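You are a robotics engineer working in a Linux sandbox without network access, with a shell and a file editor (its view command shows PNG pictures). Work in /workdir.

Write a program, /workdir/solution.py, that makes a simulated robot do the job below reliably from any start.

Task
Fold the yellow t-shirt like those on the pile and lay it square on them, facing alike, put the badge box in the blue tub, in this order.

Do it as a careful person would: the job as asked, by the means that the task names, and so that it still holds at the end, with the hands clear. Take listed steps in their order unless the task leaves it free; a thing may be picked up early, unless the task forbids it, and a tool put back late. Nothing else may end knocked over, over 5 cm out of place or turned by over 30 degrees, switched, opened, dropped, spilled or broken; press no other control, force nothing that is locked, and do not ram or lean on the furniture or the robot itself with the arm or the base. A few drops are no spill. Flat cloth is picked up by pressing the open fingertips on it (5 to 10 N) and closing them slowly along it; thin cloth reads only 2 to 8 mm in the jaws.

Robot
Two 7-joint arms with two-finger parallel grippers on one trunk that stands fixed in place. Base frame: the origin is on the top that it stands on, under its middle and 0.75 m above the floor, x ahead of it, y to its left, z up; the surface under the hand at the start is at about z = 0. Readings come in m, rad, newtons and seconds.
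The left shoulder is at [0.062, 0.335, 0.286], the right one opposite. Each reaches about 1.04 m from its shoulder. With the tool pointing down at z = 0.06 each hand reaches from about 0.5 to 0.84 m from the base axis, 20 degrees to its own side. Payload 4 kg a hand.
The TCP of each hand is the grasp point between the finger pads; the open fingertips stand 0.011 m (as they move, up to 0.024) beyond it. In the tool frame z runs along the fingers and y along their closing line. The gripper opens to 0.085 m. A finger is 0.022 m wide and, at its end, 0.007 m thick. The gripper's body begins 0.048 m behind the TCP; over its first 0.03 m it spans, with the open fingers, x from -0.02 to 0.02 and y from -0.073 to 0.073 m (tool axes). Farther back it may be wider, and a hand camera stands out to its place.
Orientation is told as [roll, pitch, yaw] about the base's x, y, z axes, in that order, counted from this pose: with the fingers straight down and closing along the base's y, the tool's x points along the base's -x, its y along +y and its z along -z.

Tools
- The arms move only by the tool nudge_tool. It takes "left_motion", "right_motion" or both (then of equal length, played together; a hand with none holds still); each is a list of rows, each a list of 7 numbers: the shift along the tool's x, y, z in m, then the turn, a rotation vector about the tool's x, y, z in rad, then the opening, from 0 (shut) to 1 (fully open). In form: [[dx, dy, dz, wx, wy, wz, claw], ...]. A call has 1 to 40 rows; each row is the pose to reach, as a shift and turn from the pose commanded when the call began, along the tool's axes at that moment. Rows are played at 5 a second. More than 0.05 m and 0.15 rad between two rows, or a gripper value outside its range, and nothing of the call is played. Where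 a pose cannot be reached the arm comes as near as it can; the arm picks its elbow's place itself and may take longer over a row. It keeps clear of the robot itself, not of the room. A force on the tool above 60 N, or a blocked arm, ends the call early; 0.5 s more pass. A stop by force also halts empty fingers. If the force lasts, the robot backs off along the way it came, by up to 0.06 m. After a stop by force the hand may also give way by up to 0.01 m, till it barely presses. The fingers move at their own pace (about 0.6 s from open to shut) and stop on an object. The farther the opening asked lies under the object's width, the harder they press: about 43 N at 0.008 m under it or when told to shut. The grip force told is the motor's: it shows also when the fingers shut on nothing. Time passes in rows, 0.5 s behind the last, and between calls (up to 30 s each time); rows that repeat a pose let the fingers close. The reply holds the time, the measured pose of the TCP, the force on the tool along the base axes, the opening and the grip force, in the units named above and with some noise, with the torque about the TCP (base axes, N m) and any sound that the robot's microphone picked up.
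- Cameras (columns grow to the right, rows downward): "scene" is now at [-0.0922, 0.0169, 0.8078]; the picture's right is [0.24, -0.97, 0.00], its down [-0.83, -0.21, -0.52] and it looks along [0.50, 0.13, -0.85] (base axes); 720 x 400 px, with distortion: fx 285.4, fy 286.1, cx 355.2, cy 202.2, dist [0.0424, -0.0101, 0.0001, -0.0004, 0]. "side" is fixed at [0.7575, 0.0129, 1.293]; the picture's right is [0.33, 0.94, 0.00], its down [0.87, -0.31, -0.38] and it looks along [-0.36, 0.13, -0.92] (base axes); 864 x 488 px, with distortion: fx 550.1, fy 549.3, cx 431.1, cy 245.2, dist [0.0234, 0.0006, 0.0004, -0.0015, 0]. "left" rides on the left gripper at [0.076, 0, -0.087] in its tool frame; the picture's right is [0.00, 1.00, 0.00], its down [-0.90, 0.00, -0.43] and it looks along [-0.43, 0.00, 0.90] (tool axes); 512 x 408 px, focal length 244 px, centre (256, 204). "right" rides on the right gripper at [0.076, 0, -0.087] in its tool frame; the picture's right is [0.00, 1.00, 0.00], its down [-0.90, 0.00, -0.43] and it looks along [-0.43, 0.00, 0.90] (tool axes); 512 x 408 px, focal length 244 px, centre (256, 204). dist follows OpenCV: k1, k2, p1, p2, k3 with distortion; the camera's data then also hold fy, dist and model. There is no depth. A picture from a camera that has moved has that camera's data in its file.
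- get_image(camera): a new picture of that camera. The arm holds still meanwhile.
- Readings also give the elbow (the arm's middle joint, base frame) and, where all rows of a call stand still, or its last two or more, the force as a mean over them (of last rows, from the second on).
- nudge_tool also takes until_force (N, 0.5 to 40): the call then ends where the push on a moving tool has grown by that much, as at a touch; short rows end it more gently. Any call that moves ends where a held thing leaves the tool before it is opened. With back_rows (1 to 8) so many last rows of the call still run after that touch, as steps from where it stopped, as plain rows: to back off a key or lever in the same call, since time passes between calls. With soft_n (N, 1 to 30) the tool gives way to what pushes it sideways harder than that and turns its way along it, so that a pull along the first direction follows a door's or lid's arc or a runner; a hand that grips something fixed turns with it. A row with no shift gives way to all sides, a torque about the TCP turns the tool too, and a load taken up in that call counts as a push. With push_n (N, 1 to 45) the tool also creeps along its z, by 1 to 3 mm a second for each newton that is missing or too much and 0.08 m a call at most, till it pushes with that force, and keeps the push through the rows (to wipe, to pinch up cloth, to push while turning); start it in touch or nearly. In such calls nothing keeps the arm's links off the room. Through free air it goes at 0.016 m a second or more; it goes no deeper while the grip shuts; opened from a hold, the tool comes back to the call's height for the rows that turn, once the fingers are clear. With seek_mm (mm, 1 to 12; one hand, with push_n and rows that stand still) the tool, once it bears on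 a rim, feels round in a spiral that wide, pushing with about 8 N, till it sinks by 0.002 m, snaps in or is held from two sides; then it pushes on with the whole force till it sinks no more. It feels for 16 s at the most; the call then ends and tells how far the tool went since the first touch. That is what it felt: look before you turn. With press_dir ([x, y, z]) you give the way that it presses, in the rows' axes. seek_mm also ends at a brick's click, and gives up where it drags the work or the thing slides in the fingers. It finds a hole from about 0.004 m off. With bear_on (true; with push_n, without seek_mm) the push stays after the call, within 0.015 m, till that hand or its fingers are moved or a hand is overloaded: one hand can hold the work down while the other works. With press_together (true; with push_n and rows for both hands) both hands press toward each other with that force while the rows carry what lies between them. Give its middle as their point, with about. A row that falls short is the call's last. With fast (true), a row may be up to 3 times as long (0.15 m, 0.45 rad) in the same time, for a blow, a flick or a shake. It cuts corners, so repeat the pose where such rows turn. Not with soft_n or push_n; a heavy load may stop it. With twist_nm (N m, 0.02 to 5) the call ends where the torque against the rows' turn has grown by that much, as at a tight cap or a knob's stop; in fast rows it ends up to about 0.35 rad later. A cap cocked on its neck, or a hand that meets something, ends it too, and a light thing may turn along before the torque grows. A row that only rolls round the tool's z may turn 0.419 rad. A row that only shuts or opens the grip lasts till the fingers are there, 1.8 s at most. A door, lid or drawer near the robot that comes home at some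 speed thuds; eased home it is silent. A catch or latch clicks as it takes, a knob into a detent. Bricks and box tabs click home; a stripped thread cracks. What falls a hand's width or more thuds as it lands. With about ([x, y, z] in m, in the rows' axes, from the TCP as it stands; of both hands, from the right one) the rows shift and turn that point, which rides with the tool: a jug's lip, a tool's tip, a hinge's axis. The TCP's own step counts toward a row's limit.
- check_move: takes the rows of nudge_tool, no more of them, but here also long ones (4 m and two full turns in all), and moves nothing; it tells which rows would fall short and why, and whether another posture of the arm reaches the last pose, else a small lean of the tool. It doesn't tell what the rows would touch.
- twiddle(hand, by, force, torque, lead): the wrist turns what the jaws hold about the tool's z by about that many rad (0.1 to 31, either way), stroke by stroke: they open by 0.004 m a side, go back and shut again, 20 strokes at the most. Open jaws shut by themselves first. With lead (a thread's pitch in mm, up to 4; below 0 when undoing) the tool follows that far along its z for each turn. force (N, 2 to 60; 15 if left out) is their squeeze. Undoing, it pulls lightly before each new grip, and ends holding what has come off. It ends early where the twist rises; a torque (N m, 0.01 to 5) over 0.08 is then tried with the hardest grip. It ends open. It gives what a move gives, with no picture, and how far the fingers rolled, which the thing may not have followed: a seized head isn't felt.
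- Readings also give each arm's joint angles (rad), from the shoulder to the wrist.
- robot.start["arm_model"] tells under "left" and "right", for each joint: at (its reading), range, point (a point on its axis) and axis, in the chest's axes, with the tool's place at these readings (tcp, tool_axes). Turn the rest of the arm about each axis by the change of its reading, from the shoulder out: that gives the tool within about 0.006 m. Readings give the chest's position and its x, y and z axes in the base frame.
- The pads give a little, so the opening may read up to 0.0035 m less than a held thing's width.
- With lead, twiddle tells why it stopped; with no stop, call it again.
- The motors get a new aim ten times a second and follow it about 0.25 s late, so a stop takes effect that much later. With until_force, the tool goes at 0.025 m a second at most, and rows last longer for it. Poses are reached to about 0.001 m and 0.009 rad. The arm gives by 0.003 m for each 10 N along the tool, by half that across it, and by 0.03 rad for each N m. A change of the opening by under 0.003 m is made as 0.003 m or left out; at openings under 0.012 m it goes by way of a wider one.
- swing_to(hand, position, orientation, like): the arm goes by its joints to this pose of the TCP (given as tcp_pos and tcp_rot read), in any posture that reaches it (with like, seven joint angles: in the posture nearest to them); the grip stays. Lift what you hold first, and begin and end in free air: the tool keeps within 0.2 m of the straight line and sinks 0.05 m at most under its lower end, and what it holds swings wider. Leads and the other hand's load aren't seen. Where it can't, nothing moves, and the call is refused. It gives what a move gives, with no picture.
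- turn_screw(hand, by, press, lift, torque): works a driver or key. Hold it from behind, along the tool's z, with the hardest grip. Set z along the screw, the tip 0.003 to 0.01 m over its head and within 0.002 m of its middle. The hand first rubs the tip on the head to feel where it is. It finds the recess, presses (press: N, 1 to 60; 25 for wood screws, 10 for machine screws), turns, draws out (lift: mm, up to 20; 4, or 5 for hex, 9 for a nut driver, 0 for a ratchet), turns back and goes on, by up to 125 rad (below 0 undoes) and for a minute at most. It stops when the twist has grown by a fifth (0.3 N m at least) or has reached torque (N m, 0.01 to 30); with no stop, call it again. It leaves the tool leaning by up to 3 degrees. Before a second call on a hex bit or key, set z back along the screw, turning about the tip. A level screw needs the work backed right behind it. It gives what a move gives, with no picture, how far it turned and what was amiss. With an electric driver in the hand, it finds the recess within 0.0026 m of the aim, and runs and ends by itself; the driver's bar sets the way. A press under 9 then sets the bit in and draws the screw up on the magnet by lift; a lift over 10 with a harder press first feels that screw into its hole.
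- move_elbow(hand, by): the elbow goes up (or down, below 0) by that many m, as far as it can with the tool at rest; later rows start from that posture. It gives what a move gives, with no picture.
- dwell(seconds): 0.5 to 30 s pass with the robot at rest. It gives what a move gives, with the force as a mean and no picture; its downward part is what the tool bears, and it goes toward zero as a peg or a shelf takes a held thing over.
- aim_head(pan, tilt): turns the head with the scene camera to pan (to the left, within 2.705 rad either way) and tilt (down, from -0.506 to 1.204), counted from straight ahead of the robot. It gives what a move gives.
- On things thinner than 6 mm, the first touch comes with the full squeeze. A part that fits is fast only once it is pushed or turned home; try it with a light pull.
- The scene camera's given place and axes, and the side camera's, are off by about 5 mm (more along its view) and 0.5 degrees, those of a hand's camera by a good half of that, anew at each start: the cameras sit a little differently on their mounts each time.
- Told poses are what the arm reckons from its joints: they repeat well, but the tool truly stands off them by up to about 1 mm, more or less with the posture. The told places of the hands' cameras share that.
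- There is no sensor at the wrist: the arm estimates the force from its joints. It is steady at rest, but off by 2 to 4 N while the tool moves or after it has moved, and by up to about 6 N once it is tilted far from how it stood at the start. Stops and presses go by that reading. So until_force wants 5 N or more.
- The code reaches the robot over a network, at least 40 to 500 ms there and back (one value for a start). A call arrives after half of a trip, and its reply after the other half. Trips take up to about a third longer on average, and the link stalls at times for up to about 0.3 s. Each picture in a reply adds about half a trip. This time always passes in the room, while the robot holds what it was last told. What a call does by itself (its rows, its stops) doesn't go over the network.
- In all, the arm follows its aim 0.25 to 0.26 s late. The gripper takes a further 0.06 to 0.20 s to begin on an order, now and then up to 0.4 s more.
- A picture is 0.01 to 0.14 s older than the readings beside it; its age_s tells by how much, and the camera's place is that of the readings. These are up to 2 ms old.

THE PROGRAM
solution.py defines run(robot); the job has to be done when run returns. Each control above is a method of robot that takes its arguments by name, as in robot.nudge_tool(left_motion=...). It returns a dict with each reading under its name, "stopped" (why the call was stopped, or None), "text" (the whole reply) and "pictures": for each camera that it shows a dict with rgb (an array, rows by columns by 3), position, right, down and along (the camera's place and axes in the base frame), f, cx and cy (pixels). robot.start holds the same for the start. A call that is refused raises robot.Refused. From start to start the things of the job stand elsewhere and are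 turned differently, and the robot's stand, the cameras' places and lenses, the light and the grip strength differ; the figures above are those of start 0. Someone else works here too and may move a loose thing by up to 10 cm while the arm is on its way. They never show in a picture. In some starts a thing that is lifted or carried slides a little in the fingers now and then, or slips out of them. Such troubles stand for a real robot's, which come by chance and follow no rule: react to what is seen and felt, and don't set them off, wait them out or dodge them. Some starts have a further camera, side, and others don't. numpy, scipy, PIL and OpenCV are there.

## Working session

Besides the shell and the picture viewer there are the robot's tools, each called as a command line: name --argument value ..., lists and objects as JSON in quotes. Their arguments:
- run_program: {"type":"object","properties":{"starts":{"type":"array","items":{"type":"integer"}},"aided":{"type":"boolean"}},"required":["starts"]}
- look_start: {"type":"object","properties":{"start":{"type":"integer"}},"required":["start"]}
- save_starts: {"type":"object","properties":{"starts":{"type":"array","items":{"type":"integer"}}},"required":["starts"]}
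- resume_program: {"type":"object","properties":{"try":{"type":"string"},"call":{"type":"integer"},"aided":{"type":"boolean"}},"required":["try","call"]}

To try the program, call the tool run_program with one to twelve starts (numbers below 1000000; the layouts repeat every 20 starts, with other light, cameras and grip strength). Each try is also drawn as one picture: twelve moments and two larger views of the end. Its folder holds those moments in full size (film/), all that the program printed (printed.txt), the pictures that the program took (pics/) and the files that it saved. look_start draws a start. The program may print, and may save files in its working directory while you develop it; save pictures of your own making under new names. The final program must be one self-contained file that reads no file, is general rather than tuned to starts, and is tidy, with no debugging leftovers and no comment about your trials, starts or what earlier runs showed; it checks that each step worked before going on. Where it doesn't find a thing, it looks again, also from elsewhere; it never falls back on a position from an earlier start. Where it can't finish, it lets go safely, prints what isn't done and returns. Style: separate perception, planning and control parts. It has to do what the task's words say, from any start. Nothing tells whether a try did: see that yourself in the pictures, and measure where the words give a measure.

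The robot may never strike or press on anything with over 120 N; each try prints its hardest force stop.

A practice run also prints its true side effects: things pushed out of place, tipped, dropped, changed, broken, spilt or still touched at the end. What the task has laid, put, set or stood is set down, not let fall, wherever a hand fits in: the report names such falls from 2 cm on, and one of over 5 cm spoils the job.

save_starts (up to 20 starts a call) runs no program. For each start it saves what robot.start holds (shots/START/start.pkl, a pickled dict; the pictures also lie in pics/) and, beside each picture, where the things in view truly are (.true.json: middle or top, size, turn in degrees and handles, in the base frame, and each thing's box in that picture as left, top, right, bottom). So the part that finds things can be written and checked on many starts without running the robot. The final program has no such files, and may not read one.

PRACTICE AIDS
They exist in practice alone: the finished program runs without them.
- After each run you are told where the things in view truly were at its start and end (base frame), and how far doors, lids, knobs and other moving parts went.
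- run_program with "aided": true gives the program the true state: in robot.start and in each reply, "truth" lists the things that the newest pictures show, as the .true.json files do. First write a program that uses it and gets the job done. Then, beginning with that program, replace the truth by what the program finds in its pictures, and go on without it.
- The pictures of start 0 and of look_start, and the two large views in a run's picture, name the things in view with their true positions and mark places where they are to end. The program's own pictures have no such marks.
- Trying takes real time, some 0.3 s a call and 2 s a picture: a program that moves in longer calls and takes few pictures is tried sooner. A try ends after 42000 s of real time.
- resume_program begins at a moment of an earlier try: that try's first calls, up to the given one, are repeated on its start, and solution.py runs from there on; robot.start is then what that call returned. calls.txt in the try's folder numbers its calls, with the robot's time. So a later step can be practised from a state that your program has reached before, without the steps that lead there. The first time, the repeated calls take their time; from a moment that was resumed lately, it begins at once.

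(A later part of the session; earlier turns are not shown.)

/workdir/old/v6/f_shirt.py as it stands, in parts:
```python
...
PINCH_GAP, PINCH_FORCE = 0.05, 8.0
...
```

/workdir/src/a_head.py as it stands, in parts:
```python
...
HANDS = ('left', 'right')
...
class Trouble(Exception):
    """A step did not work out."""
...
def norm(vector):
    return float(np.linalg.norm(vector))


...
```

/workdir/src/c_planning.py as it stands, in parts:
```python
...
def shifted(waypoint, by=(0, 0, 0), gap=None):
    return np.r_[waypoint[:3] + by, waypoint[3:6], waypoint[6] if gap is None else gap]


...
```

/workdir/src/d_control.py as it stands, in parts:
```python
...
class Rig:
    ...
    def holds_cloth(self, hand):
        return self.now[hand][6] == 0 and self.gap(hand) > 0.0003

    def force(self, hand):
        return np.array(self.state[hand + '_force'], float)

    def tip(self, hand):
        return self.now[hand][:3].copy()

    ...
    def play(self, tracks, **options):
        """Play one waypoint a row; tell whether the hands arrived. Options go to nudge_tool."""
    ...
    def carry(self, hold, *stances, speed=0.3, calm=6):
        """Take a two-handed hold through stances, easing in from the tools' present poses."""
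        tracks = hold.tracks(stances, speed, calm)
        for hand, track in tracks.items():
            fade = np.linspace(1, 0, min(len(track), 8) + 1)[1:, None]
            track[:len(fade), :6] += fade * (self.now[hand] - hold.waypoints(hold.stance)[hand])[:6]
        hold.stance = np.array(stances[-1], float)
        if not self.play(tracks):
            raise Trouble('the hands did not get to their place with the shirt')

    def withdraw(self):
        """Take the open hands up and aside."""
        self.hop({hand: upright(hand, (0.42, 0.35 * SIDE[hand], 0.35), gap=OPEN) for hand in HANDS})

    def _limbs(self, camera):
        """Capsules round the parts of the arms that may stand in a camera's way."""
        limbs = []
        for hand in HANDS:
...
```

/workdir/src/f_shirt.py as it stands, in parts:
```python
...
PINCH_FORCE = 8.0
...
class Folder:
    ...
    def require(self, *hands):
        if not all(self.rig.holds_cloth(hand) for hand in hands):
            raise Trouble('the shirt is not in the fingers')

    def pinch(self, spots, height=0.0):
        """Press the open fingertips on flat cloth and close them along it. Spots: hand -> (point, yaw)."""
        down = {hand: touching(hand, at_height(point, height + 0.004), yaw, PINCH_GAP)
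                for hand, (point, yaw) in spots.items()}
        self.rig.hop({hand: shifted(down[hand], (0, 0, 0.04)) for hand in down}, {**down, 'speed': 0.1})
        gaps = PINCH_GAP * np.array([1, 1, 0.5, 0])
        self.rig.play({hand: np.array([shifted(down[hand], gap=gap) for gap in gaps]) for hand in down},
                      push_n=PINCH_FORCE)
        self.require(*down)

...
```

```bash
cd /workdir; for d in runs/009_start0 runs/010_start1 runs/010_start2; do echo == $d; grep -E "^LANE|^END|TROUBLE|STOP|TEXT|REFUSED" $d/log.txt; done; sed -n '/> .* spread/,/< .* fold_in_half/p' runs/010_start1/log.txt | cut -c1-220
```

```text
== runs/009_start0
LANE 0 Fri Jan  1 06:17:01 2027
   [17] nudge_tool 14 {'until_force': 6} t=34.8 dt=2.6 real=12 06:19 STOP stopped in row 9 (left hand): the force on the tool changed by as much as was asked; the commanded pose now lies on the row's line, as far along as th
END 116.6 Fri Jan  1 06:25:46 2027
== runs/010_start1
LANE 1 Fri Jan  1 06:27:00 2027
   [17] nudge_tool 14 {'until_force': 6} t=35.0 dt=2.5 real=12 06:28 STOP stopped in row 9 (left hand): the force on the tool changed by as much as was asked; the commanded pose now lies on the row's line, as far along as th
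   [34] nudge_tool 22 {'fast': True} t=68.2 dt=1.2 real=6 06:32 STOP stopped in row 3 (left hand): the held thing left the tool; the commanded pose is now the measured one
< [34] t=68.2 spread TROUBLE the hands did not get to their place with the shirt
DRY TROUBLE the hands did not get to their place with the shirt
END 105.6 Fri Jan  1 06:35:15 2027
== runs/010_start2
LANE 2 Fri Jan  1 06:27:00 2027
   [17] nudge_tool 14 {'until_force': 6} t=34.9 dt=2.6 real=15 06:29 STOP stopped in row 9 (left hand): the force on the tool changed by as much as was asked; the commanded pose now lies on the row's line, as far along as th
END 117.7 Fri Jan  1 06:36:36 2027
> [31] spread
> [31] pinch
   [32] nudge_tool 20 {'fast': True} t=64.5 dt=7.1 real=15 06:32 
        l [0.504 0.157 0.026] F[ 1.2 -0.5 -1.7] w=0.0451 g=0.0 q[-0.1  0.9 -0.7  1.7  0.8  0.8  1.3]
        r [ 0.268 -0.138  0.026] F[ 0.   0.1 -0.9] w=0.0448 g=0.1 q[ 0.8  0.6  0.1  2.4 -0.2  0.3  0.3]
   [33] nudge_tool 4 {'push_n': 8.0} t=67.0 dt=2.5 real=10 06:32 
        l [0.505 0.157 0.024] F[-1.7 -1.   7.4] w=0.0 g=23.6 q[-0.   0.9 -0.7  1.7  0.8  0.8  1.2]
        r [ 0.269 -0.138  0.024] F[ 1.5 -0.5  5.4] w=0.0 g=20.8 q[ 0.8  0.6  0.1  2.4 -0.2  0.3  0.3]
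< [33] t=67.0 pinch None
   [34] nudge_tool 22 {'fast': True} t=68.2 dt=1.2 real=6 06:32 STOP stopped in row 3 (left hand): the held thing left the tool; the commanded pose is now the measured one
        l [0.507 0.161 0.042] F[ 0.7 -1.8 -1.4] w=0.0 g=23.8 q[-0.1  0.9 -0.7  1.7  0.7  0.8  1.2]
        r [ 0.278 -0.141  0.046] F[ 0.  -0.2 -1.4] w=0.0 g=21.4 q[ 0.8  0.5  0.1  2.3 -0.2  0.3  0.4]
< [34] t=68.2 spread TROUBLE the hands did not get to their place with the shirt
DRY TROUBLE the hands did not get to their place with the shirt
> [34] fold_in_half
> [34] survey
   [35] nudge_tool 16 {'fast': True} t=72.2 dt=4.0 real=15 06:32 
        l [0.428 0.334 0.447] F[ 0.3 -1.6 -0.3] w=0.0851 g=0.0 q[ 0.8  0.2  1.   1.3 -0.1  1.8 -1.4]
        r [ 0.43  -0.096  0.444] F[ 0.5  0.6 -0.7] w=0.0851 g=0.0 q[ 0.9  0.3  0.6  1.  -0.2  1.8 -2. ]
   [36] get_image  {'camera': 'left'} t=72.2 dt=0.0 real=2 06:32 
   [37] get_image  {'camera': 'right'} t=72.2 dt=0.0 real=2 06:32 
   [38] get_image  {'camera': 'scene'} t=72.2 dt=0.0 real=3 06:32 
< [38] t=72.2 survey 
> [38] pinch
   [39] nudge_tool 15 {'fast': True} t=77.7 dt=5.5 real=17 06:33 
        l [0.481 0.26  0.023] F[ 0.8 -1.1  0.6] w=0.0448 g=0.1 q[ 0.6  0.8  0.6  1.9 -0.7  0.7 -1.1]
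        r [ 0.493 -0.18   0.025] F[ 0.3 -0.4 -0.4] w=0.0448 g=0.1 q[-0.3  1.  -1.   1.8  1.1  1.   0.4]
   [40] nudge_tool 4 {'push_n': 8.0} t=80.5 dt=2.8 real=11 06:33 
        l [0.483 0.255 0.024] F[-0.6 -0.3  7.7] w=0.0 g=21.4 q[ 0.6  0.8  0.6  1.9 -0.7  0.7 -1.1]
        r [ 0.492 -0.179  0.024] F[-2.2  0.4  8.7] w=0.0 g=21.4 q[-0.3  1.  -1.   1.8  1.1  1.   0.4]
< [40] t=80.5 pinch None
   [41] nudge_tool 23 {'fast': True} t=86.4 dt=5.9 real=27 06:33 
        l [ 0.688 -0.196  0.429] F[ 1.8 -2.4  2.5] w=0.0 g=21.5 q[ 0.6  0.8  0.4  0.6 -0.9  1.1 -0.3]
        r [ 0.254 -0.226  0.43 ] F[-0.6  0.5 -0.4] w=0.0 g=21.1 q[-2.   0.8 -2.6  2.   0.1  1.2 -0.6]
   [42] nudge_tool 14  t=90.3 dt=3.9 real=19 06:34 
        l [0.696 0.162 0.031] F[ 0.6 -2.1  0.5] w=0.0 g=22.1 q[ 0.5  1.1  0.5  1.  -0.5  1.1  0. ]
        r [0.262 0.16  0.034] F[ 0.  -1.2  0.2] w=0.0 g=21.2 q[-1.6 -0.9 -2.5  1.6 -0.7  0.9 -0.6]
> [42] release
   [43] nudge_tool 5  t=93.2 dt=2.9 real=11 06:34 
        l [0.696 0.161 0.141] F[ 0.1 -2.   0. ] w=0.0348 g=0.0 q[ 0.4  1.   0.5  0.9 -0.4  1.3 -0.1]
        r [0.262 0.16  0.144] F[ 0.1 -0.1 -1.2] w=0.0348 g=0.1 q[-1.6 -0.8 -2.4  1.5 -0.6  1.1 -0.7]
< [43] t=93.2 release None
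< [43] t=93.2 fold_in_half None
```

```bash
cd /workdir; for d in runs/009_start0 runs/010_start2; do sed -n '/> .* spread/,/< .* fold_in_half/p' $d/log.txt | cut -c1-180; done; grep -h "left the tool" runs/*/log.txt | cut -c1-200; grep -l "left the tool" runs/*/log.txt
```

```text
> [31] spread
> [31] pinch
   [32] nudge_tool 12 {'fast': True} t=63.4 dt=5.0 real=12 06:22 
        l [0.565 0.133 0.027] F[ 0.5 -0.6  0.1] w=0.0451 g=0.1 q[ 0.2  0.9 -0.3  1.5  0.3  0.8 -1.4]
        r [ 0.298 -0.141  0.026] F[ 0.6 -0.4  0.8] w=0.0449 g=0.0 q[ 0.4  0.6 -0.3  2.3  0.7  0.3 -0.5]
   [33] nudge_tool 4 {'push_n': 8.0} t=65.8 dt=2.4 real=8 06:22 
        l [0.566 0.133 0.024] F[ 1.1 -1.   6.6] w=0.0 g=34.5 q[ 0.2  0.9 -0.3  1.5  0.3  0.8 -1.4]
        r [ 0.298 -0.14   0.024] F[-1.3 -1.1  7.8] w=0.0 g=34.8 q[ 0.4  0.6 -0.3  2.3  0.7  0.3 -0.5]
< [33] t=65.8 pinch None
   [34] nudge_tool 23  t=72.0 dt=6.2 real=28 06:23 
        l [0.761 0.239 0.62 ] F[ 0.3 -0.3 -0.9] w=0.0 g=34.1 q[ 0.1  0.5 -0.2  0.6  0.1  1.2 -1.8]
        r [ 0.761 -0.151  0.623] F[-0.7 -0.8  1.3] w=0.0 g=34.4 q[-0.   0.6 -0.9  0.6  0.7  1.2  1.1]
   [35] get_image  {'camera': 'scene'} t=72.0 dt=0.0 real=3 06:23 
   [36] nudge_tool 18 {'fast': True} t=77.3 dt=5.3 real=23 06:23 
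        l [0.159 0.228 0.034] F[ 0.1 -2.1  1.4] w=0.0 g=34.0 q[ 0.7  0.7 -0.2  2.3  0.2  0.7 -2.6]
        r [ 0.153 -0.141  0.036] F[ 0.9 -1.3  1.2] w=0.0 g=34.4 q[ 0.6  0.7 -0.6  2.3  0.6  0.6 -0.2]
> [36] release
   [37] nudge_tool 5  t=79.4 dt=2.1 real=7 06:23 
        l [0.159 0.228 0.145] F[-2.1 -3.9 -1.5] w=0.0348 g=0.1 q[ 0.6  0.4 -0.3  2.3  0.1  1.1 -2.5]
        r [ 0.154 -0.141  0.146] F[ 1.5 -1.1 -2.2] w=0.0348 g=0.0 q[ 0.4  0.4 -0.9  2.2  0.3  1.   0. ]
< [37] t=79.4 release None
< [37] t=79.4 spread 0.000
> [37] fold_in_half
> [37] survey
   [38] nudge_tool 12 {'fast': True} t=82.7 dt=3.3 real=10 06:23 
        l [0.43  0.34  0.444] F[-1.9 -2.8 -2.1] w=0.0847 g=0.0 q[ 0.   0.1  0.1  1.3 -0.   1.7 -1.5]
        r [ 0.43  -0.1    0.443] F[-0.9 -2.7  1.6] w=0.0847 g=0.0 q[ 0.9  0.3  0.5  1.1 -0.2  1.8 -2. ]
   [39] get_image  {'camera': 'left'} t=82.7 dt=0.0 real=2 06:23 
   [40] get_image  {'camera': 'right'} t=82.7 dt=0.0 real=2 06:23 
   [41] get_image  {'camera': 'scene'} t=82.7 dt=0.0 real=2 06:23 
< [41] t=82.7 survey 
> [41] pinch
   [42] nudge_tool 15 {'fast': True} t=89.0 dt=6.3 real=15 06:24 
        l [0.403 0.261 0.025] F[-0.7 -1.8  0.7] w=0.0456 g=0.0 q[-0.4  0.8 -0.9  2.2  1.1  0.7  0.3]
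        r [ 0.402 -0.173  0.024] F[-0.4 -2.1 -0.6] w=0.0456 g=0.1 q[ 0.6  0.7  0.3  2.1 -0.4  0.4 -1.6]
   [43] nudge_tool 4 {'push_n': 8.0} t=91.6 dt=2.6 real=9 06:24 
        l [0.404 0.262 0.024] F[-1.2 -2.2  6.3] w=0.0 g=34.2 q[-0.4  0.8 -0.8  2.2  1.1  0.7  0.3]
        r [ 0.402 -0.173  0.024] F[ 0.1 -1.2  7.3] w=0.0 g=34.5 q[ 0.6  0.7  0.3  2.1 -0.4  0.4 -1.6]
< [43] t=91.6 pinch None
   [44] nudge_tool 24 {'fast': True} t=97.8 dt=6.2 real=23 06:24 
        l [ 0.257 -0.201  0.427] F[ 0.7  1.4 -2.1] w=0.0 g=34.3 q[-1.6 -0.2 -2.6  1.5 -0.5  0.9 -0.8]
        r [ 0.688 -0.227  0.429] F[ 1.3 -1.8  2.9] w=0.0 g=34.4 q[-0.2  0.5 -0.2  1.1 -0.5  1.2  0.2]
   [45] nudge_tool 14  t=101.4 dt=3.6 real=14 06:24 
        l [0.266 0.156 0.033] F[ 0.  -2.7  0.1] w=0.0 g=34.4 q[-2.1 -0.6 -2.6  2.3 -0.6  0.4  0.1]
        r [0.691 0.154 0.03 ] F[-1.2 -0.8  2.2] w=0.0 g=34.3 q[ 0.7  1.3  0.1  0.6 -0.1  1.  -0.6]
> [45] release
   [46] nudge_tool 5  t=104.5 dt=3.1 real=8 06:25 
        l [0.265 0.156 0.142] F[ 0.3 -1.3 -1.2] w=0.0348 g=0.0 q[-1.9 -0.3 -2.3  2.2 -0.3  0.8 -0.3]
        r [0.692 0.153 0.14 ] F[ 0.1 -0.2  0.6] w=0.0348 g=0.0 q[ 0.7  1.2  0.1  0.4 -0.1  1.2 -0.6]
< [46] t=104.5 release None
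< [46] t=104.5 fold_in_half None
> [31] spread
> [31] pinch
   [32] nudge_tool 20 {'fast': True} t=65.0 dt=6.9 real=17 06:32 
        l [0.546 0.112 0.027] F[ 2.3 -0.6  1. ] w=0.0455 g=0.0 q[ 0.   1.  -0.8  1.5  0.8  1.   1.3]
        r [ 0.279 -0.157  0.025] F[0.7 0.9 0.5] w=0.0449 g=0.1 q[ 0.8  0.6  0.1  2.4 -0.3  0.3  0.4]
   [33] nudge_tool 4 {'push_n': 8.0} t=67.6 dt=2.6 real=12 06:32 
        l [0.547 0.111 0.024] F[1.  1.6 7.8] w=0.0 g=32.3 q[ 0.   1.  -0.8  1.5  0.8  1.   1.3]
        r [ 0.281 -0.157  0.025] F[ 2.6 -2.8  8.1] w=0.0 g=33.0 q[ 0.8  0.6  0.1  2.4 -0.3  0.3  0.4]
< [33] t=67.6 pinch None
   [34] nudge_tool 23 {'fast': True} t=73.1 dt=5.5 real=28 06:33 
        l [0.762 0.239 0.619] F[ 0.7  4.2 -3.1] w=0.0 g=33.1 q[-0.1  0.5 -0.8  0.6  0.6  1.2  1.3]
        r [ 0.761 -0.147  0.62 ] F[-0.7 -0.3 -1.1] w=0.0 g=32.8 q[ 0.3  0.5  0.2  0.6 -0.2  1.1  1.4]
   [35] get_image  {'camera': 'scene'} t=73.1 dt=0.0 real=3 06:33 
   [36] nudge_tool 18 {'fast': True} t=79.0 dt=5.9 real=28 06:33 
        l [0.158 0.227 0.031] F[ 0.6 -1.2  2.9] w=0.0 g=33.2 q[ 0.4  0.8 -0.6  2.3  0.5  0.7  0.1]
        r [ 0.154 -0.135  0.038] F[0.3 2.  0.7] w=0.0 g=33.0 q[ 1.2  0.6  0.1  2.3 -0.1  0.5  0.5]
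> [36] release
   [37] nudge_tool 5  t=81.4 dt=2.4 real=10 06:33 
        l [0.159 0.227 0.141] F[ 1.9 -1.  -0.9] w=0.0347 g=0.0 q[ 0.2  0.5 -0.8  2.3  0.3  1.1  0.3]
        r [ 0.154 -0.135  0.149] F[ 1.8  0.9 -1.3] w=0.0347 g=0.1 q[ 1.2  0.2  0.1  2.2 -0.   0.9  0.5]
< [37] t=81.4 release None
< [37] t=81.4 spread 0.000
> [37] fold_in_half
> [37] survey
   [38] nudge_tool 12 {'fast': True} t=84.9 dt=3.5 real=13 06:34 
        l [0.433 0.339 0.443] F[ 1.7  0.2 -0.3] w=0.0851 g=0.1 q[ 0.3  0.2  0.4  1.3 -0.1  1.7 -1.5]
        r [ 0.43  -0.1    0.443] F[-0.2  0.2  0.4] w=0.0851 g=0.1 q[ 1.1  0.4  0.9  1.1 -0.3  1.8 -1.9]
   [39] get_image  {'camera': 'left'} t=84.9 dt=0.0 real=2 06:34 
   [40] get_image  {'camera': 'right'} t=84.9 dt=0.0 real=2 06:34 
   [41] get_image  {'camera': 'scene'} t=84.9 dt=0.0 real=3 06:34 
< [41] t=84.9 survey 
> [41] pinch
   [42] nudge_tool 14 {'fast': True} t=90.6 dt=5.7 real=17 06:34 
        l [0.399 0.273 0.025] F[1.3 0.2 1. ] w=0.0449 g=0.0 q[-0.3  0.7 -0.6  2.2  0.9  0.5  0.4]
        r [ 0.456 -0.158  0.025] F[ 1.1 -0.1  1.9] w=0.0449 g=0.0 q[ 0.8  0.8  0.6  1.9 -0.7  0.7 -1.2]
   [43] nudge_tool 4 {'push_n': 8.0} t=93.0 dt=2.4 real=11 06:34 
        l [0.398 0.273 0.024] F[0.7 2.3 7.9] w=0.0 g=33.6 q[-0.3  0.7 -0.6  2.2  0.9  0.5  0.4]
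        r [ 0.456 -0.158  0.024] F[-1.1 -0.3  7.7] w=0.0 g=32.8 q[ 0.8  0.8  0.6  1.9 -0.7  0.7 -1.2]
< [43] t=93.0 pinch None
   [44] nudge_tool 23 {'fast': True} t=99.2 dt=6.2 real=32 06:35 
        l [ 0.262 -0.2    0.431] F[ 0.4  4.  -1.6] w=0.0 g=32.9 q[-1.2 -0.8 -1.2  1.5 -1.4  1.5 -0.3]
        r [ 0.687 -0.228  0.431] F[ 1.2  1.5 -0.8] w=0.0 g=32.5 q[-0.1  0.5  0.   1.1 -0.6  1.2  0.2]
   [45] nudge_tool 14  t=103.0 dt=3.8 real=20 06:35 
        l [0.265 0.16  0.031] F[1.3 0.8 1.1] w=0.0 g=32.7 q[-1.7 -1.  -1.8  2.3 -1.2  1.1  0.7]
        r [0.695 0.155 0.032] F[ 0.2  0.  -0.6] w=0.0 g=33.0 q[ 0.7  1.3  0.3  0.6 -0.3  1.  -0.6]
> [45] release
   [46] nudge_tool 5  t=106.0 dt=3.0 real=10 06:35 
        l [0.265 0.159 0.142] F[ 0.7  1.7 -1.8] w=0.0347 g=0.0 q[-1.5 -0.8 -1.5  2.2 -0.8  1.2  0.4]
        r [0.695 0.155 0.142] F[ 0.5 -1.4 -1.2] w=0.0347 g=0.1 q[ 0.7  1.2  0.3  0.4 -0.3  1.3 -0.6]
< [46] t=106.0 release None
< [46] t=106.0 fold_in_half None
   [93] nudge_tool 5  t=143.1 dt=6.8 real=1113 23:40 STOP stopped in row 5 (right hand): the held thing left the tool; the commanded pose is now the measured one
   [87] nudge_tool 5  t=128.0 dt=3.2 real=513 23:32 STOP stopped in row 5 (right hand): the held thing left the tool; the commanded pose is now the measured one
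   [33] nudge_tool 4 {'push_n': 8.0} t=64.5 dt=1.9 real=8 02:25 STOP stopped in row 3 (left hand): the held thing left the tool; the commanded pose is now the measured one
   [34] nudge_tool 22 {'fast': True} t=68.2 dt=1.2 real=6 06:32 STOP stopped in row 3 (left hand): the held thing left the tool; the commanded pose is now the measured one
runs/006_start5/log.txt
runs/006_start9/log.txt
runs/007_start1/log.txt
runs/010_start1/log.txt
```

```bash
cd /workdir; python - <<'EOF'
s=open('src/d_control.py').read()
old=s[s.index("        hold.stance = np.array(stances[-1], float)\n"):s.index("    def withdraw(self):")]
new='''        hold.stance = np.array(stances[-1], float)
        for _ in range(3):
            if self.play(tracks):
                return
            if not all(self.holds_cloth(hand) and norm(self.force(hand)) < 15 for hand in HANDS):
                break
            reached = sum(np.linalg.norm(tracks[hand][:, :3] - self.tip(hand), axis=1) for hand in HANDS).argmin()
            tracks = {hand: track[min(reached + 1, len(track) - 1):] for hand, track in tracks.items()}
        raise Trouble('the hands did not get to their place with the shirt')

'''
s=s.replace(old,new); open('src/d_control.py','w').write(s)
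s=open('src/f_shirt.py').read()
old=s[s.index("        gaps = PINCH_GAP * np.array([1, 1, 0.5, 0])"):s.index("        self.require(*down)")]
new='''        for shares in ((1, 1, 0.5, 0), (0, 0)):
            tracks = {hand: np.array([shifted(self.rig.now[hand], gap=share * PINCH_GAP) for share in shares]) for hand in down}
            if self.rig.play(tracks, push_n=PINCH_FORCE):
                break
'''
s=s.replace(old,new); open('src/f_shirt.py','w').write(s)
EOF
cd sim; time python z3.py 2>&1 | cut -c1-260
```

```text
0 pinch {'left': [[-0.23, 0.62], [0.2, 0.07], [0.2, 0.09]], 'right': [[-0.2, 0.07], [-0.2, 0.12], [-0.31, 0.25], [-0.18, 0.1]]}
0 spread [0.585 0.342 0.001] [0.138 0.293 0.002]
0 Trouble('the hem does not lie flat')
[] 43.84000000000145 18.1799999999997
2 pinch {'left': [[0.18, 0.12], [0.18, 0.09]], 'right': [[-0.14, 0.05], [-0.15, 0.1], [-0.31, 0.25], [-0.13, 0.07]]}
2 spread [0.674 0.237 0.001] [ 0.518 -0.065  0.001]
2 Trouble('the hem does not lie flat')
[] 43.64000000000142 18.2199999999997
4 pinch {'left': [[-0.19, 0.12], [-0.2, 0.1]], 'right': [[0.19, 0.07], [0.19, 0.08]]}
4 spread [ 0.264 -0.19   0.001] [0.251 0.258 0.001]
4 pinch {'left': [[-0.23, 0.32], [-0.23, 0.33]], 'right': [[0.21, 0.33], [0.22, 0.35]]}
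4 spread [ 0.243 -0.09   0.001] [ 0.691 -0.131  0.001] ymax 0.19121137
4 pinch {'left': [[-0.17, 0.33], [-0.12, 0.4], [-0.15, 0.32], [-0.15, 0.31]], 'right': [[-0.19, 0.63], [-0.14, 0.63], [-0.19, 0.06], [-0.16, 0.08], [-0.15, 0.08]]}
4 Trouble('the shirt is not in the fingers')
[] 112.63999999999493 52.360000000002586
1 pinch {'left': [[0.18, 0.12], [0.18, 0.09]], 'right': [[-0.2, 0.07], [-0.2, 0.09]]}
1 spread [0.671 0.284 0.001] [ 0.678 -0.166  0.001]
1 pinch {'left': [[0.21, 0.32], [0.22, 0.38], [0.22, 0.37]], 'right': [[-0.23, 0.32], [-0.23, 0.34]]}
1 spread [ 0.255 -0.12   0.001] [ 0.705 -0.122  0.001] ymax 0.18707204
1 pinch {'left': [[-0.18, 0.4], [-0.13, 0.39], [-0.16, 0.33], [-0.14, 0.33]], 'right': [[-0.17, 0.63], [-0.12, 0.61], [-0.14, 0.61]]}
1 lay on pile [0.299 0.401 0.055] [0.28  0.287 0.046] ymax 0.46104214
[] 101.67999999999711 46.90000000000173
3 pinch {'left': [[0.18, 0.06], [0.18, 0.09], [0.2, 0.11]], 'right': [[-0.2, 0.07], [-0.2, 0.1]]}
3 spread [0.629 0.312 0.001] [ 0.663 -0.136  0.001]
3 pinch {'left': [[0.2, 0.29], [0.23, 0.27], [0.19, 0.34], [0.21, 0.34]], 'right': [[-0.23, 0.32], [-0.23, 0.35]]}
3 spread [ 0.257 -0.124  0.001] [ 0.706 -0.125  0.001] ymax 0.16985707
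3 ZeroDivisionError('division by zero')
[] 64.5000000000045 32.17999999999943
5 pinch {'left': [[-0.2, 0.12], [-0.2, 0.1]], 'right': [[0.18, 0.07], [0.31, 0.27], [0.2, 0.1]]}
5 spread [ 0.349 -0.227  0.001] [0.27  0.216 0.001]
5 pinch {'left': [[-0.23, 0.32], [-0.22, 0.35]], 'right': [[0.22, 0.33], [0.2, 0.35]]}
5 spread [ 0.256 -0.115  0.001] [ 0.705 -0.121  0.001] ymax 0.17218998
5 ZeroDivisionError('division by zero')
[] 70.0400000000034 36.680000000000135
real	1m12.413s
user	1m48.339s
sys	0m0.441s
```

View /workdir/sim/v.png

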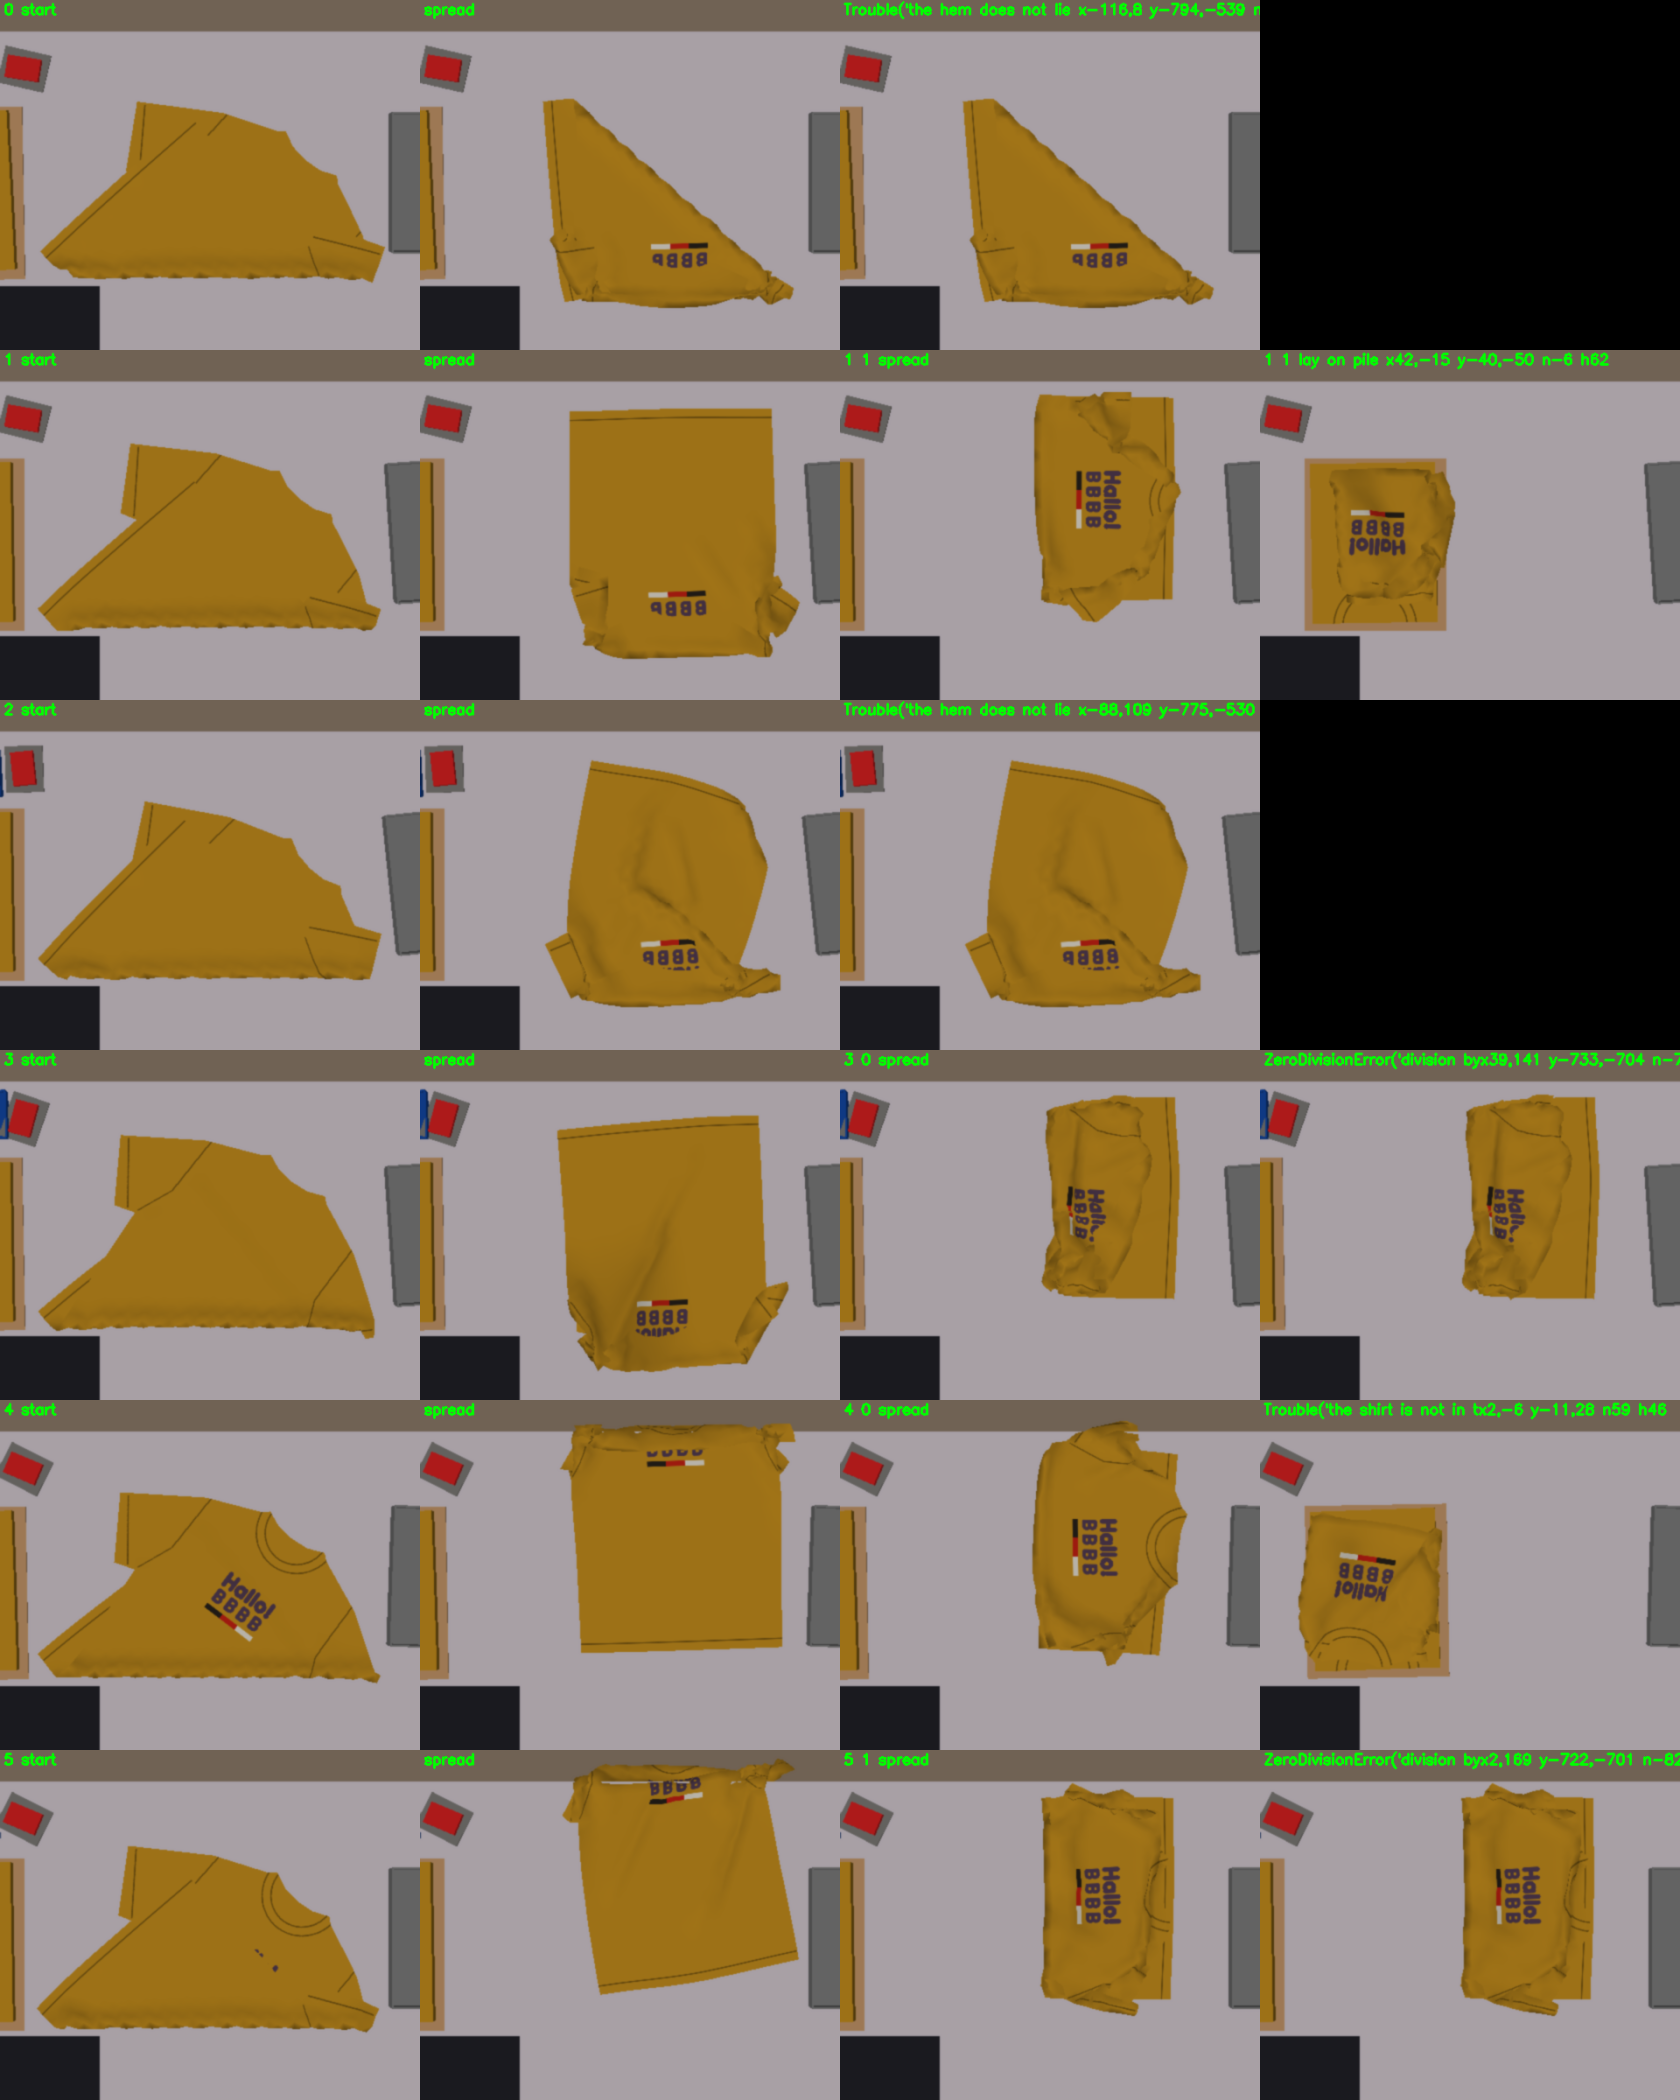

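```bash
cd /workdir; for l in 0 1 2 4 7; do echo == $l; grep -E "^[<>] .*(lay_doubled|spread|fold_in_half|lay_on_pile|check_on)|PRINT" runs/008_start$l/log.txt | cut -c1-100 | grep -v "^>"; done; python dev/pick.py 008 4 480 '< .*lay_doubled:side:130,40,740,488' '< .* spread:side:130,40,740,488' '< .*fold_in_half:side:130,40,740,488' '< .*lay_on_pile:side:130,40,740,488'
```

```text
== 0
< [52] t=106.8 lay_doubled None
< [66] t=137.2 spread None
< [82] t=173.9 fold_in_half None
== 1
< [56] t=109.7 lay_doubled None
< [70] t=139.7 spread None
< [86] t=175.1 fold_in_half None
== 2
< [50] t=105.3 lay_doubled TROUBLE the shirt is not in the fingers
PRINT Trying again: the shirt is not in the fingers.
< [88] t=184.6 lay_doubled None
== 4
< [60] t=100.6 lay_doubled None
< [74] t=129.1 spread None
< [90] t=162.3 fold_in_half None
== 7
< [64] t=138.6 lay_doubled None
< [78] t=170.4 spread None
< [96] t=215.0 fold_in_half None
```

View /workdir/sim/v.png

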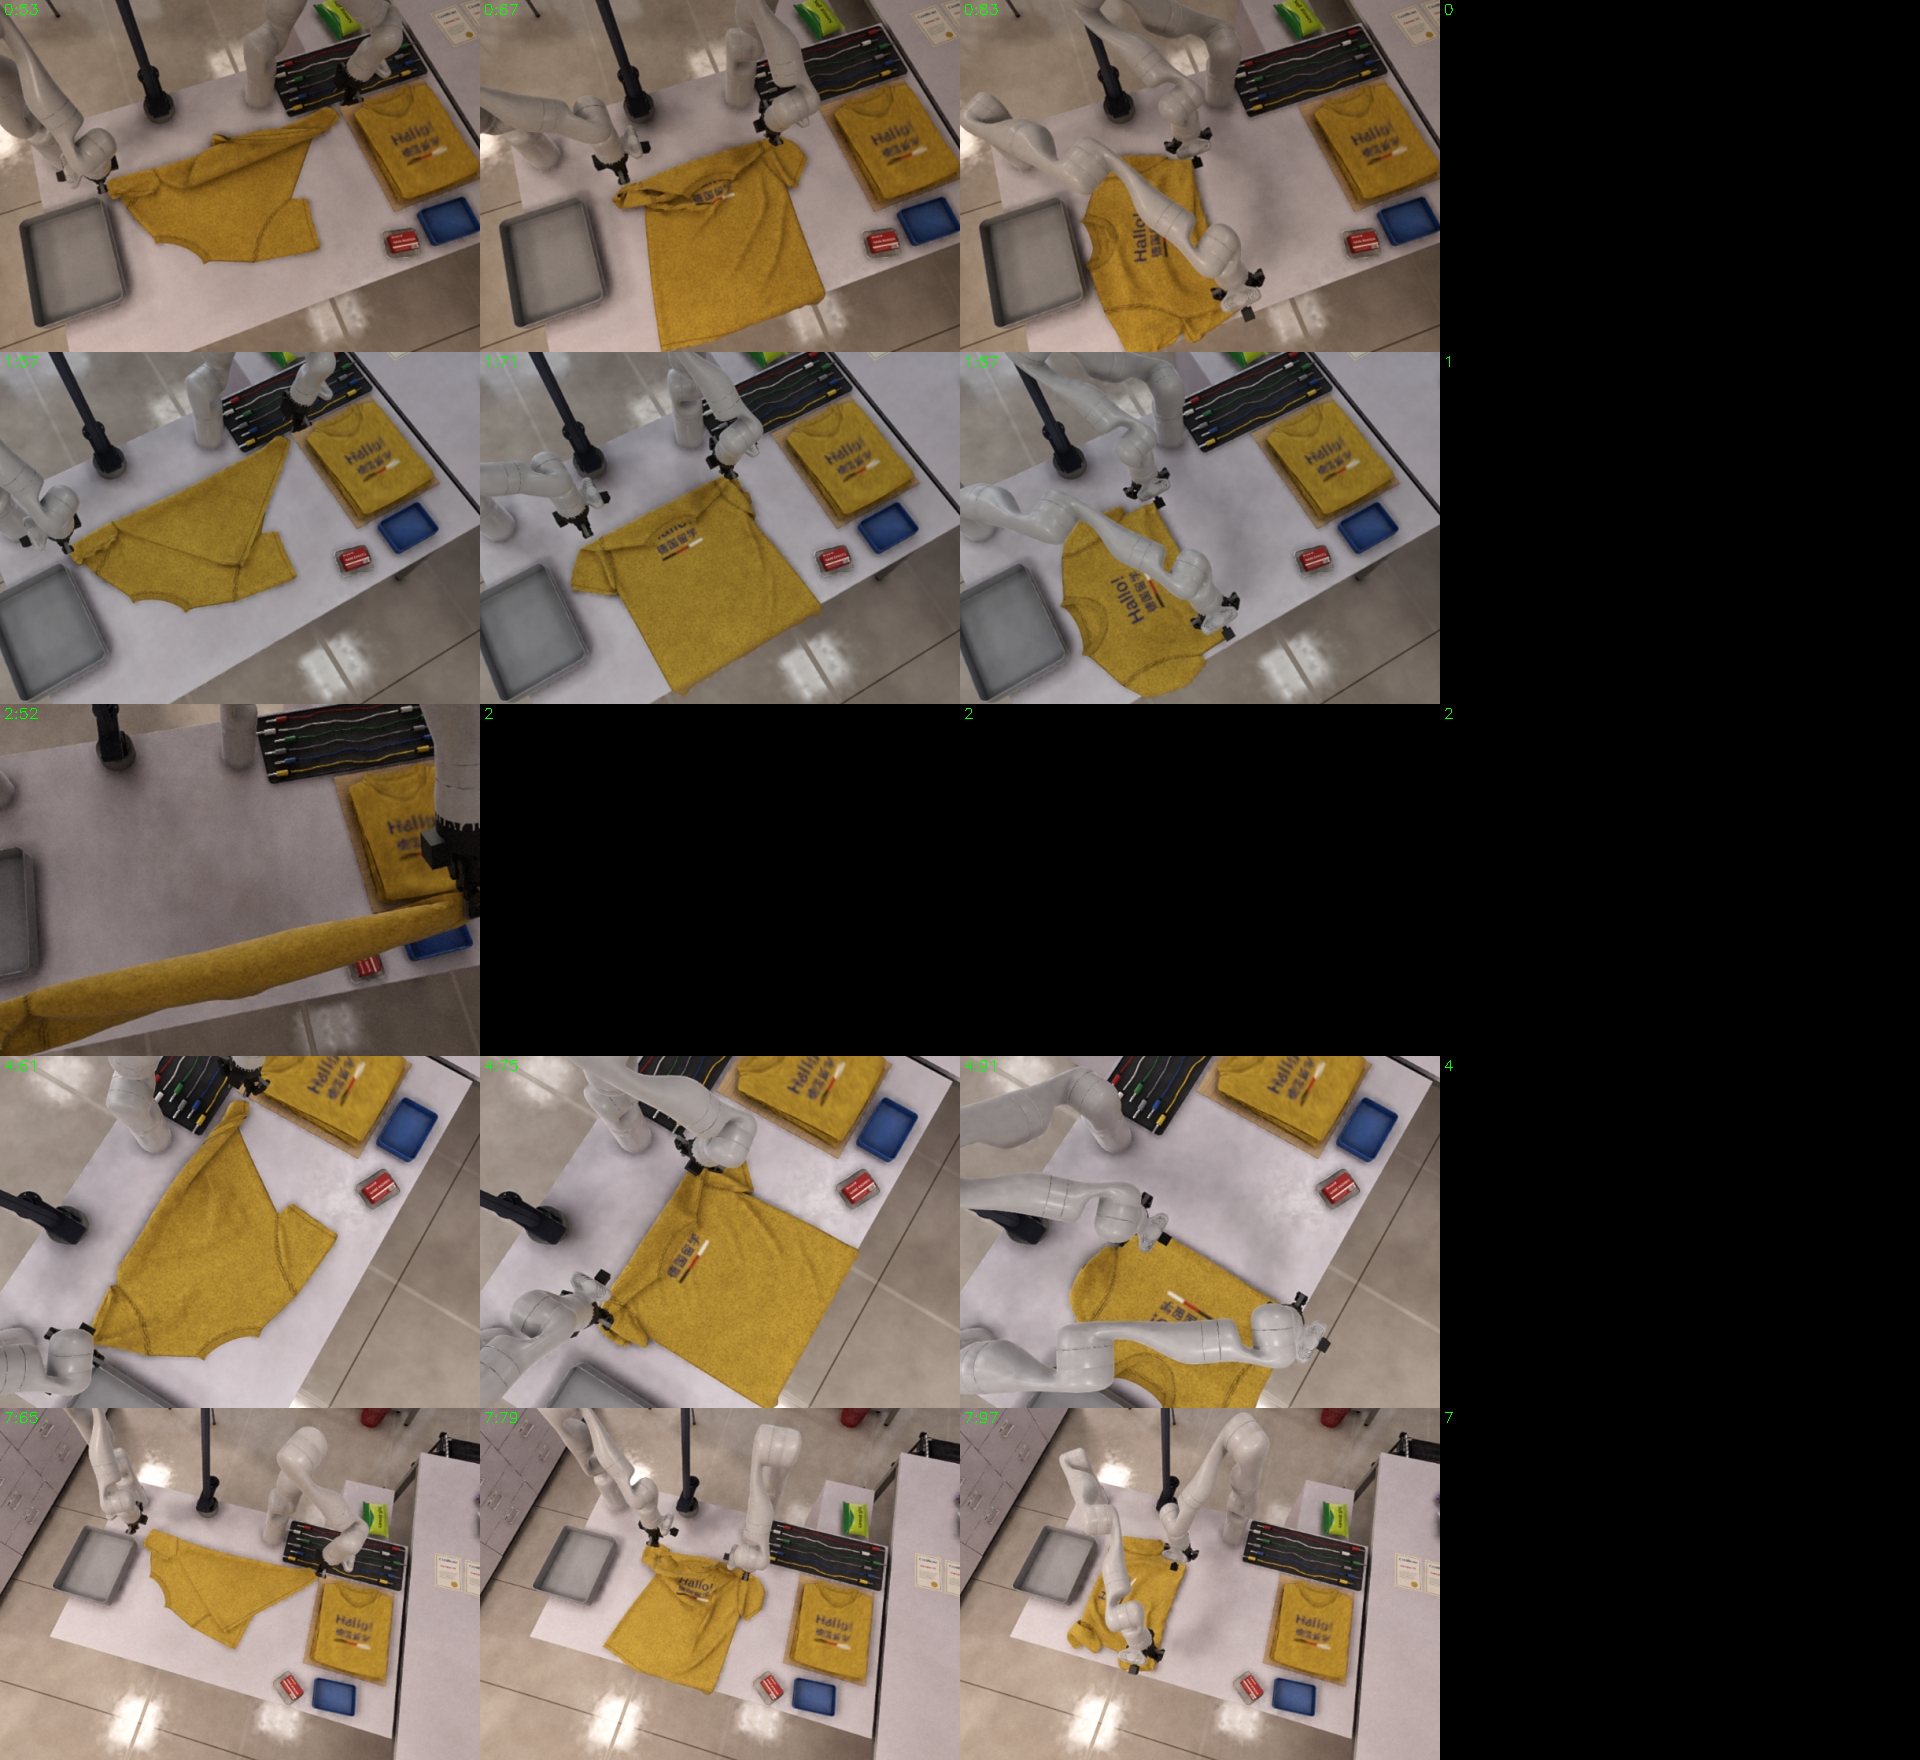

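```bash
cd /workdir; cat sim/z1.py; echo ------; cat sim/z2.py; sed -n '/> .*lay_on_pile/,$p' runs/008_start4/log.txt | cut -c1-170 | head -60; ls runs/008_start4/pics | tail -20; ls runs/008_start4/film
```

```text
from lab2 import *
def one(n,umax,along,hem_top,up=False,lb=.017):
    R,rig,desk,f=setup(n,lb=lb,comp=.03); learn(R,rig,desk); doubled(R,ang=46+2*n,hem_top=hem_top,up=up)
    def spots(cloth,place):
        return [cloth.edge(place.world(top_edge(s*u)),-place.axes[1],.02)+(.02 if along else .038)*place.axes[1] for s,u in zip((1,-1),umax)]
    G.shoulder_spots=spots
    old=Folder.pinch; first=[along]
    def pinch(self,sp,h=0.):
        if first[0]: first[0]=False; sp={k:(p,easy_yaw(k,p,y+90-SIDE[k]*23,40)) for k,(p,y) in sp.items()}
        return old(self,sp,h)
    Folder.pinch=pinch; ims=[]
    try:
        for k in range(3):
            done=f.next_step(); ims.append(top(R,t=f'{n} {umax} {along} {hem_top} {f.tried[-1]} '+(final(R) if done else '')))
            if done: break
            if k==1: ims.append(look(R,(-.6,-.5,.5),(.45,0,0),.8))
            Folder.lay_doubled=lambda *a:1/0
    except Exception as e: print(n,repr(e))
    Folder.pinch=old
    print([w for w in R.warnings][:12])
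    return (ims+[np.zeros((400,480,3),np.uint8)]*4)[:4]
if __name__=='__main__':
    par(one,[(0,(.21,.21),0,1),(1,(.21,.15),0,0),(2,(.15,.15),0,1),(3,(.21,.15),1,1),(4,(.21,.2),1,0),(1,(.21,.18),0,1,True)],4,420)
------
from lab2 import *
def one(n,hem_top,o=(.49,-.06),ang=47,up=False,lb=.017):
    R,rig,desk,f=setup(n,lb=lb,comp=.03); learn(R,rig,desk); doubled(R,o=o,ang=ang,hem_top=hem_top,up=up)
    ims=[top(R,t=f'{n} start')]
    Folder.lay_doubled=lambda *a:1/0
    try:
        for k in range(4):
            done=f.next_step(); ims.append(top(R,t=f'{n} {hem_top} {f.tried[-1]} '+(final(R) if done else '')))
            if done: break
    except Exception as e: print(n,repr(e))
    print([w for w in R.warnings][:12], R.t, R.awake)
    return (ims+[np.zeros((400,480,3),np.uint8)]*4)[:4]
if __name__=='__main__':
    par(one,[(0,1),(1,0),(2,1,(.51,-.08),45),(3,0,(.47,-.06),50)],4,420)
> [106] lay_on_pile
< [106] t=195.5 fold_misfits [0.021 0.021]
> [106] pinch
   [107] nudge_tool 10 {'fast': True} t=198.3 dt=2.8 real=32 04:49 
        l [0.632 0.144 0.026] F[-1.3  1.7  6.4] w=0.0451 g=0.6 q[ 0.8  1.2  1.2  1.3 -1.1  1.3 -1.2]
        r [ 0.63  -0.114  0.026] F[-1.4 -3.2  2.7] w=0.0449 g=0.1 q[ 0.2  1.  -0.3  1.2  0.3  1.   1. ]
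   [108] nudge_tool 4 {'push_n': 8.0} t=205.1 dt=6.8 real=360 04:55 
        l [0.633 0.144 0.029] F[-0.7 -0.6  7.9] w=0.0043 g=7.5 q[ 0.8  1.2  1.2  1.3 -1.1  1.3 -1.2]
        r [ 0.631 -0.113  0.027] F[-1.1 -1.4  8. ] w=0.0053 g=9.0 q[ 0.2  1.  -0.3  1.2  0.3  1.   1. ]
< [108] t=205.1 pinch None
   [109] get_image  {'camera': 'left'} t=205.1 dt=0.0 real=8 04:55 
   [110] get_image  {'camera': 'right'} t=205.1 dt=0.0 real=10 04:55 
   [111] nudge_tool 31  t=212.3 dt=7.2 real=347 05:01 
        l [0.542 0.285 0.606] F[0.  0.6 0.2] w=0.0041 g=5.7 q[ 0.4  0.3  1.   0.9 -1.   1.8  0.2]
        r [0.294 0.261 0.602] F[-0.5 -1.  -3.9] w=0.0043 g=6.4 q[ 1.   0.4 -0.3  0.6  0.   1.4 -1.2]
   stance [0.425 0.275 0.592 0.481] 0.256
   [112] get_image  {'camera': 'side'} t=212.3 dt=0.0 real=6 05:01 
   [113] get_image  {'camera': 'scene'} t=212.3 dt=0.0 real=7 05:01 
   [114] nudge_tool 20  t=217.8 dt=5.5 real=218 05:05 
        l [0.548 0.244 0.079] F[0.2 0.7 2.6] w=0.0043 g=6.7 q[ 0.8  0.8  1.   1.8 -1.   0.9  0.7]
        r [0.295 0.239 0.074] F[0.1 2.  2.7] w=0.0036 g=34.0 q[ 1.1  0.9 -0.2  1.3  0.2  0.8 -1.3]
   stance [0.425 0.242 0.055 0.481] 0.256
STOPPED Fri Jan  1 05:05:22 2027
END 217.8 Fri Jan  1 05:05:22 2027
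114_left.json
114_left.png
115_right.json
115_right.png
116_scene.json
116_scene.png
118_right.json
118_right.png
120_left.json
120_left.png
127_left.json
127_left.png
130_left.json
130_left.png
131_right.json
131_right.png
134_side.json
134_side.png
135_scene.json
135_scene.png
00_0s.png
01_20s.png
02_48s.png
03_64s.png
04_79s.png
05_85s.png
06_101s.png
07_116s.png
08_133s.png
09_157s.png
10_195s.png
11_218s.png
```

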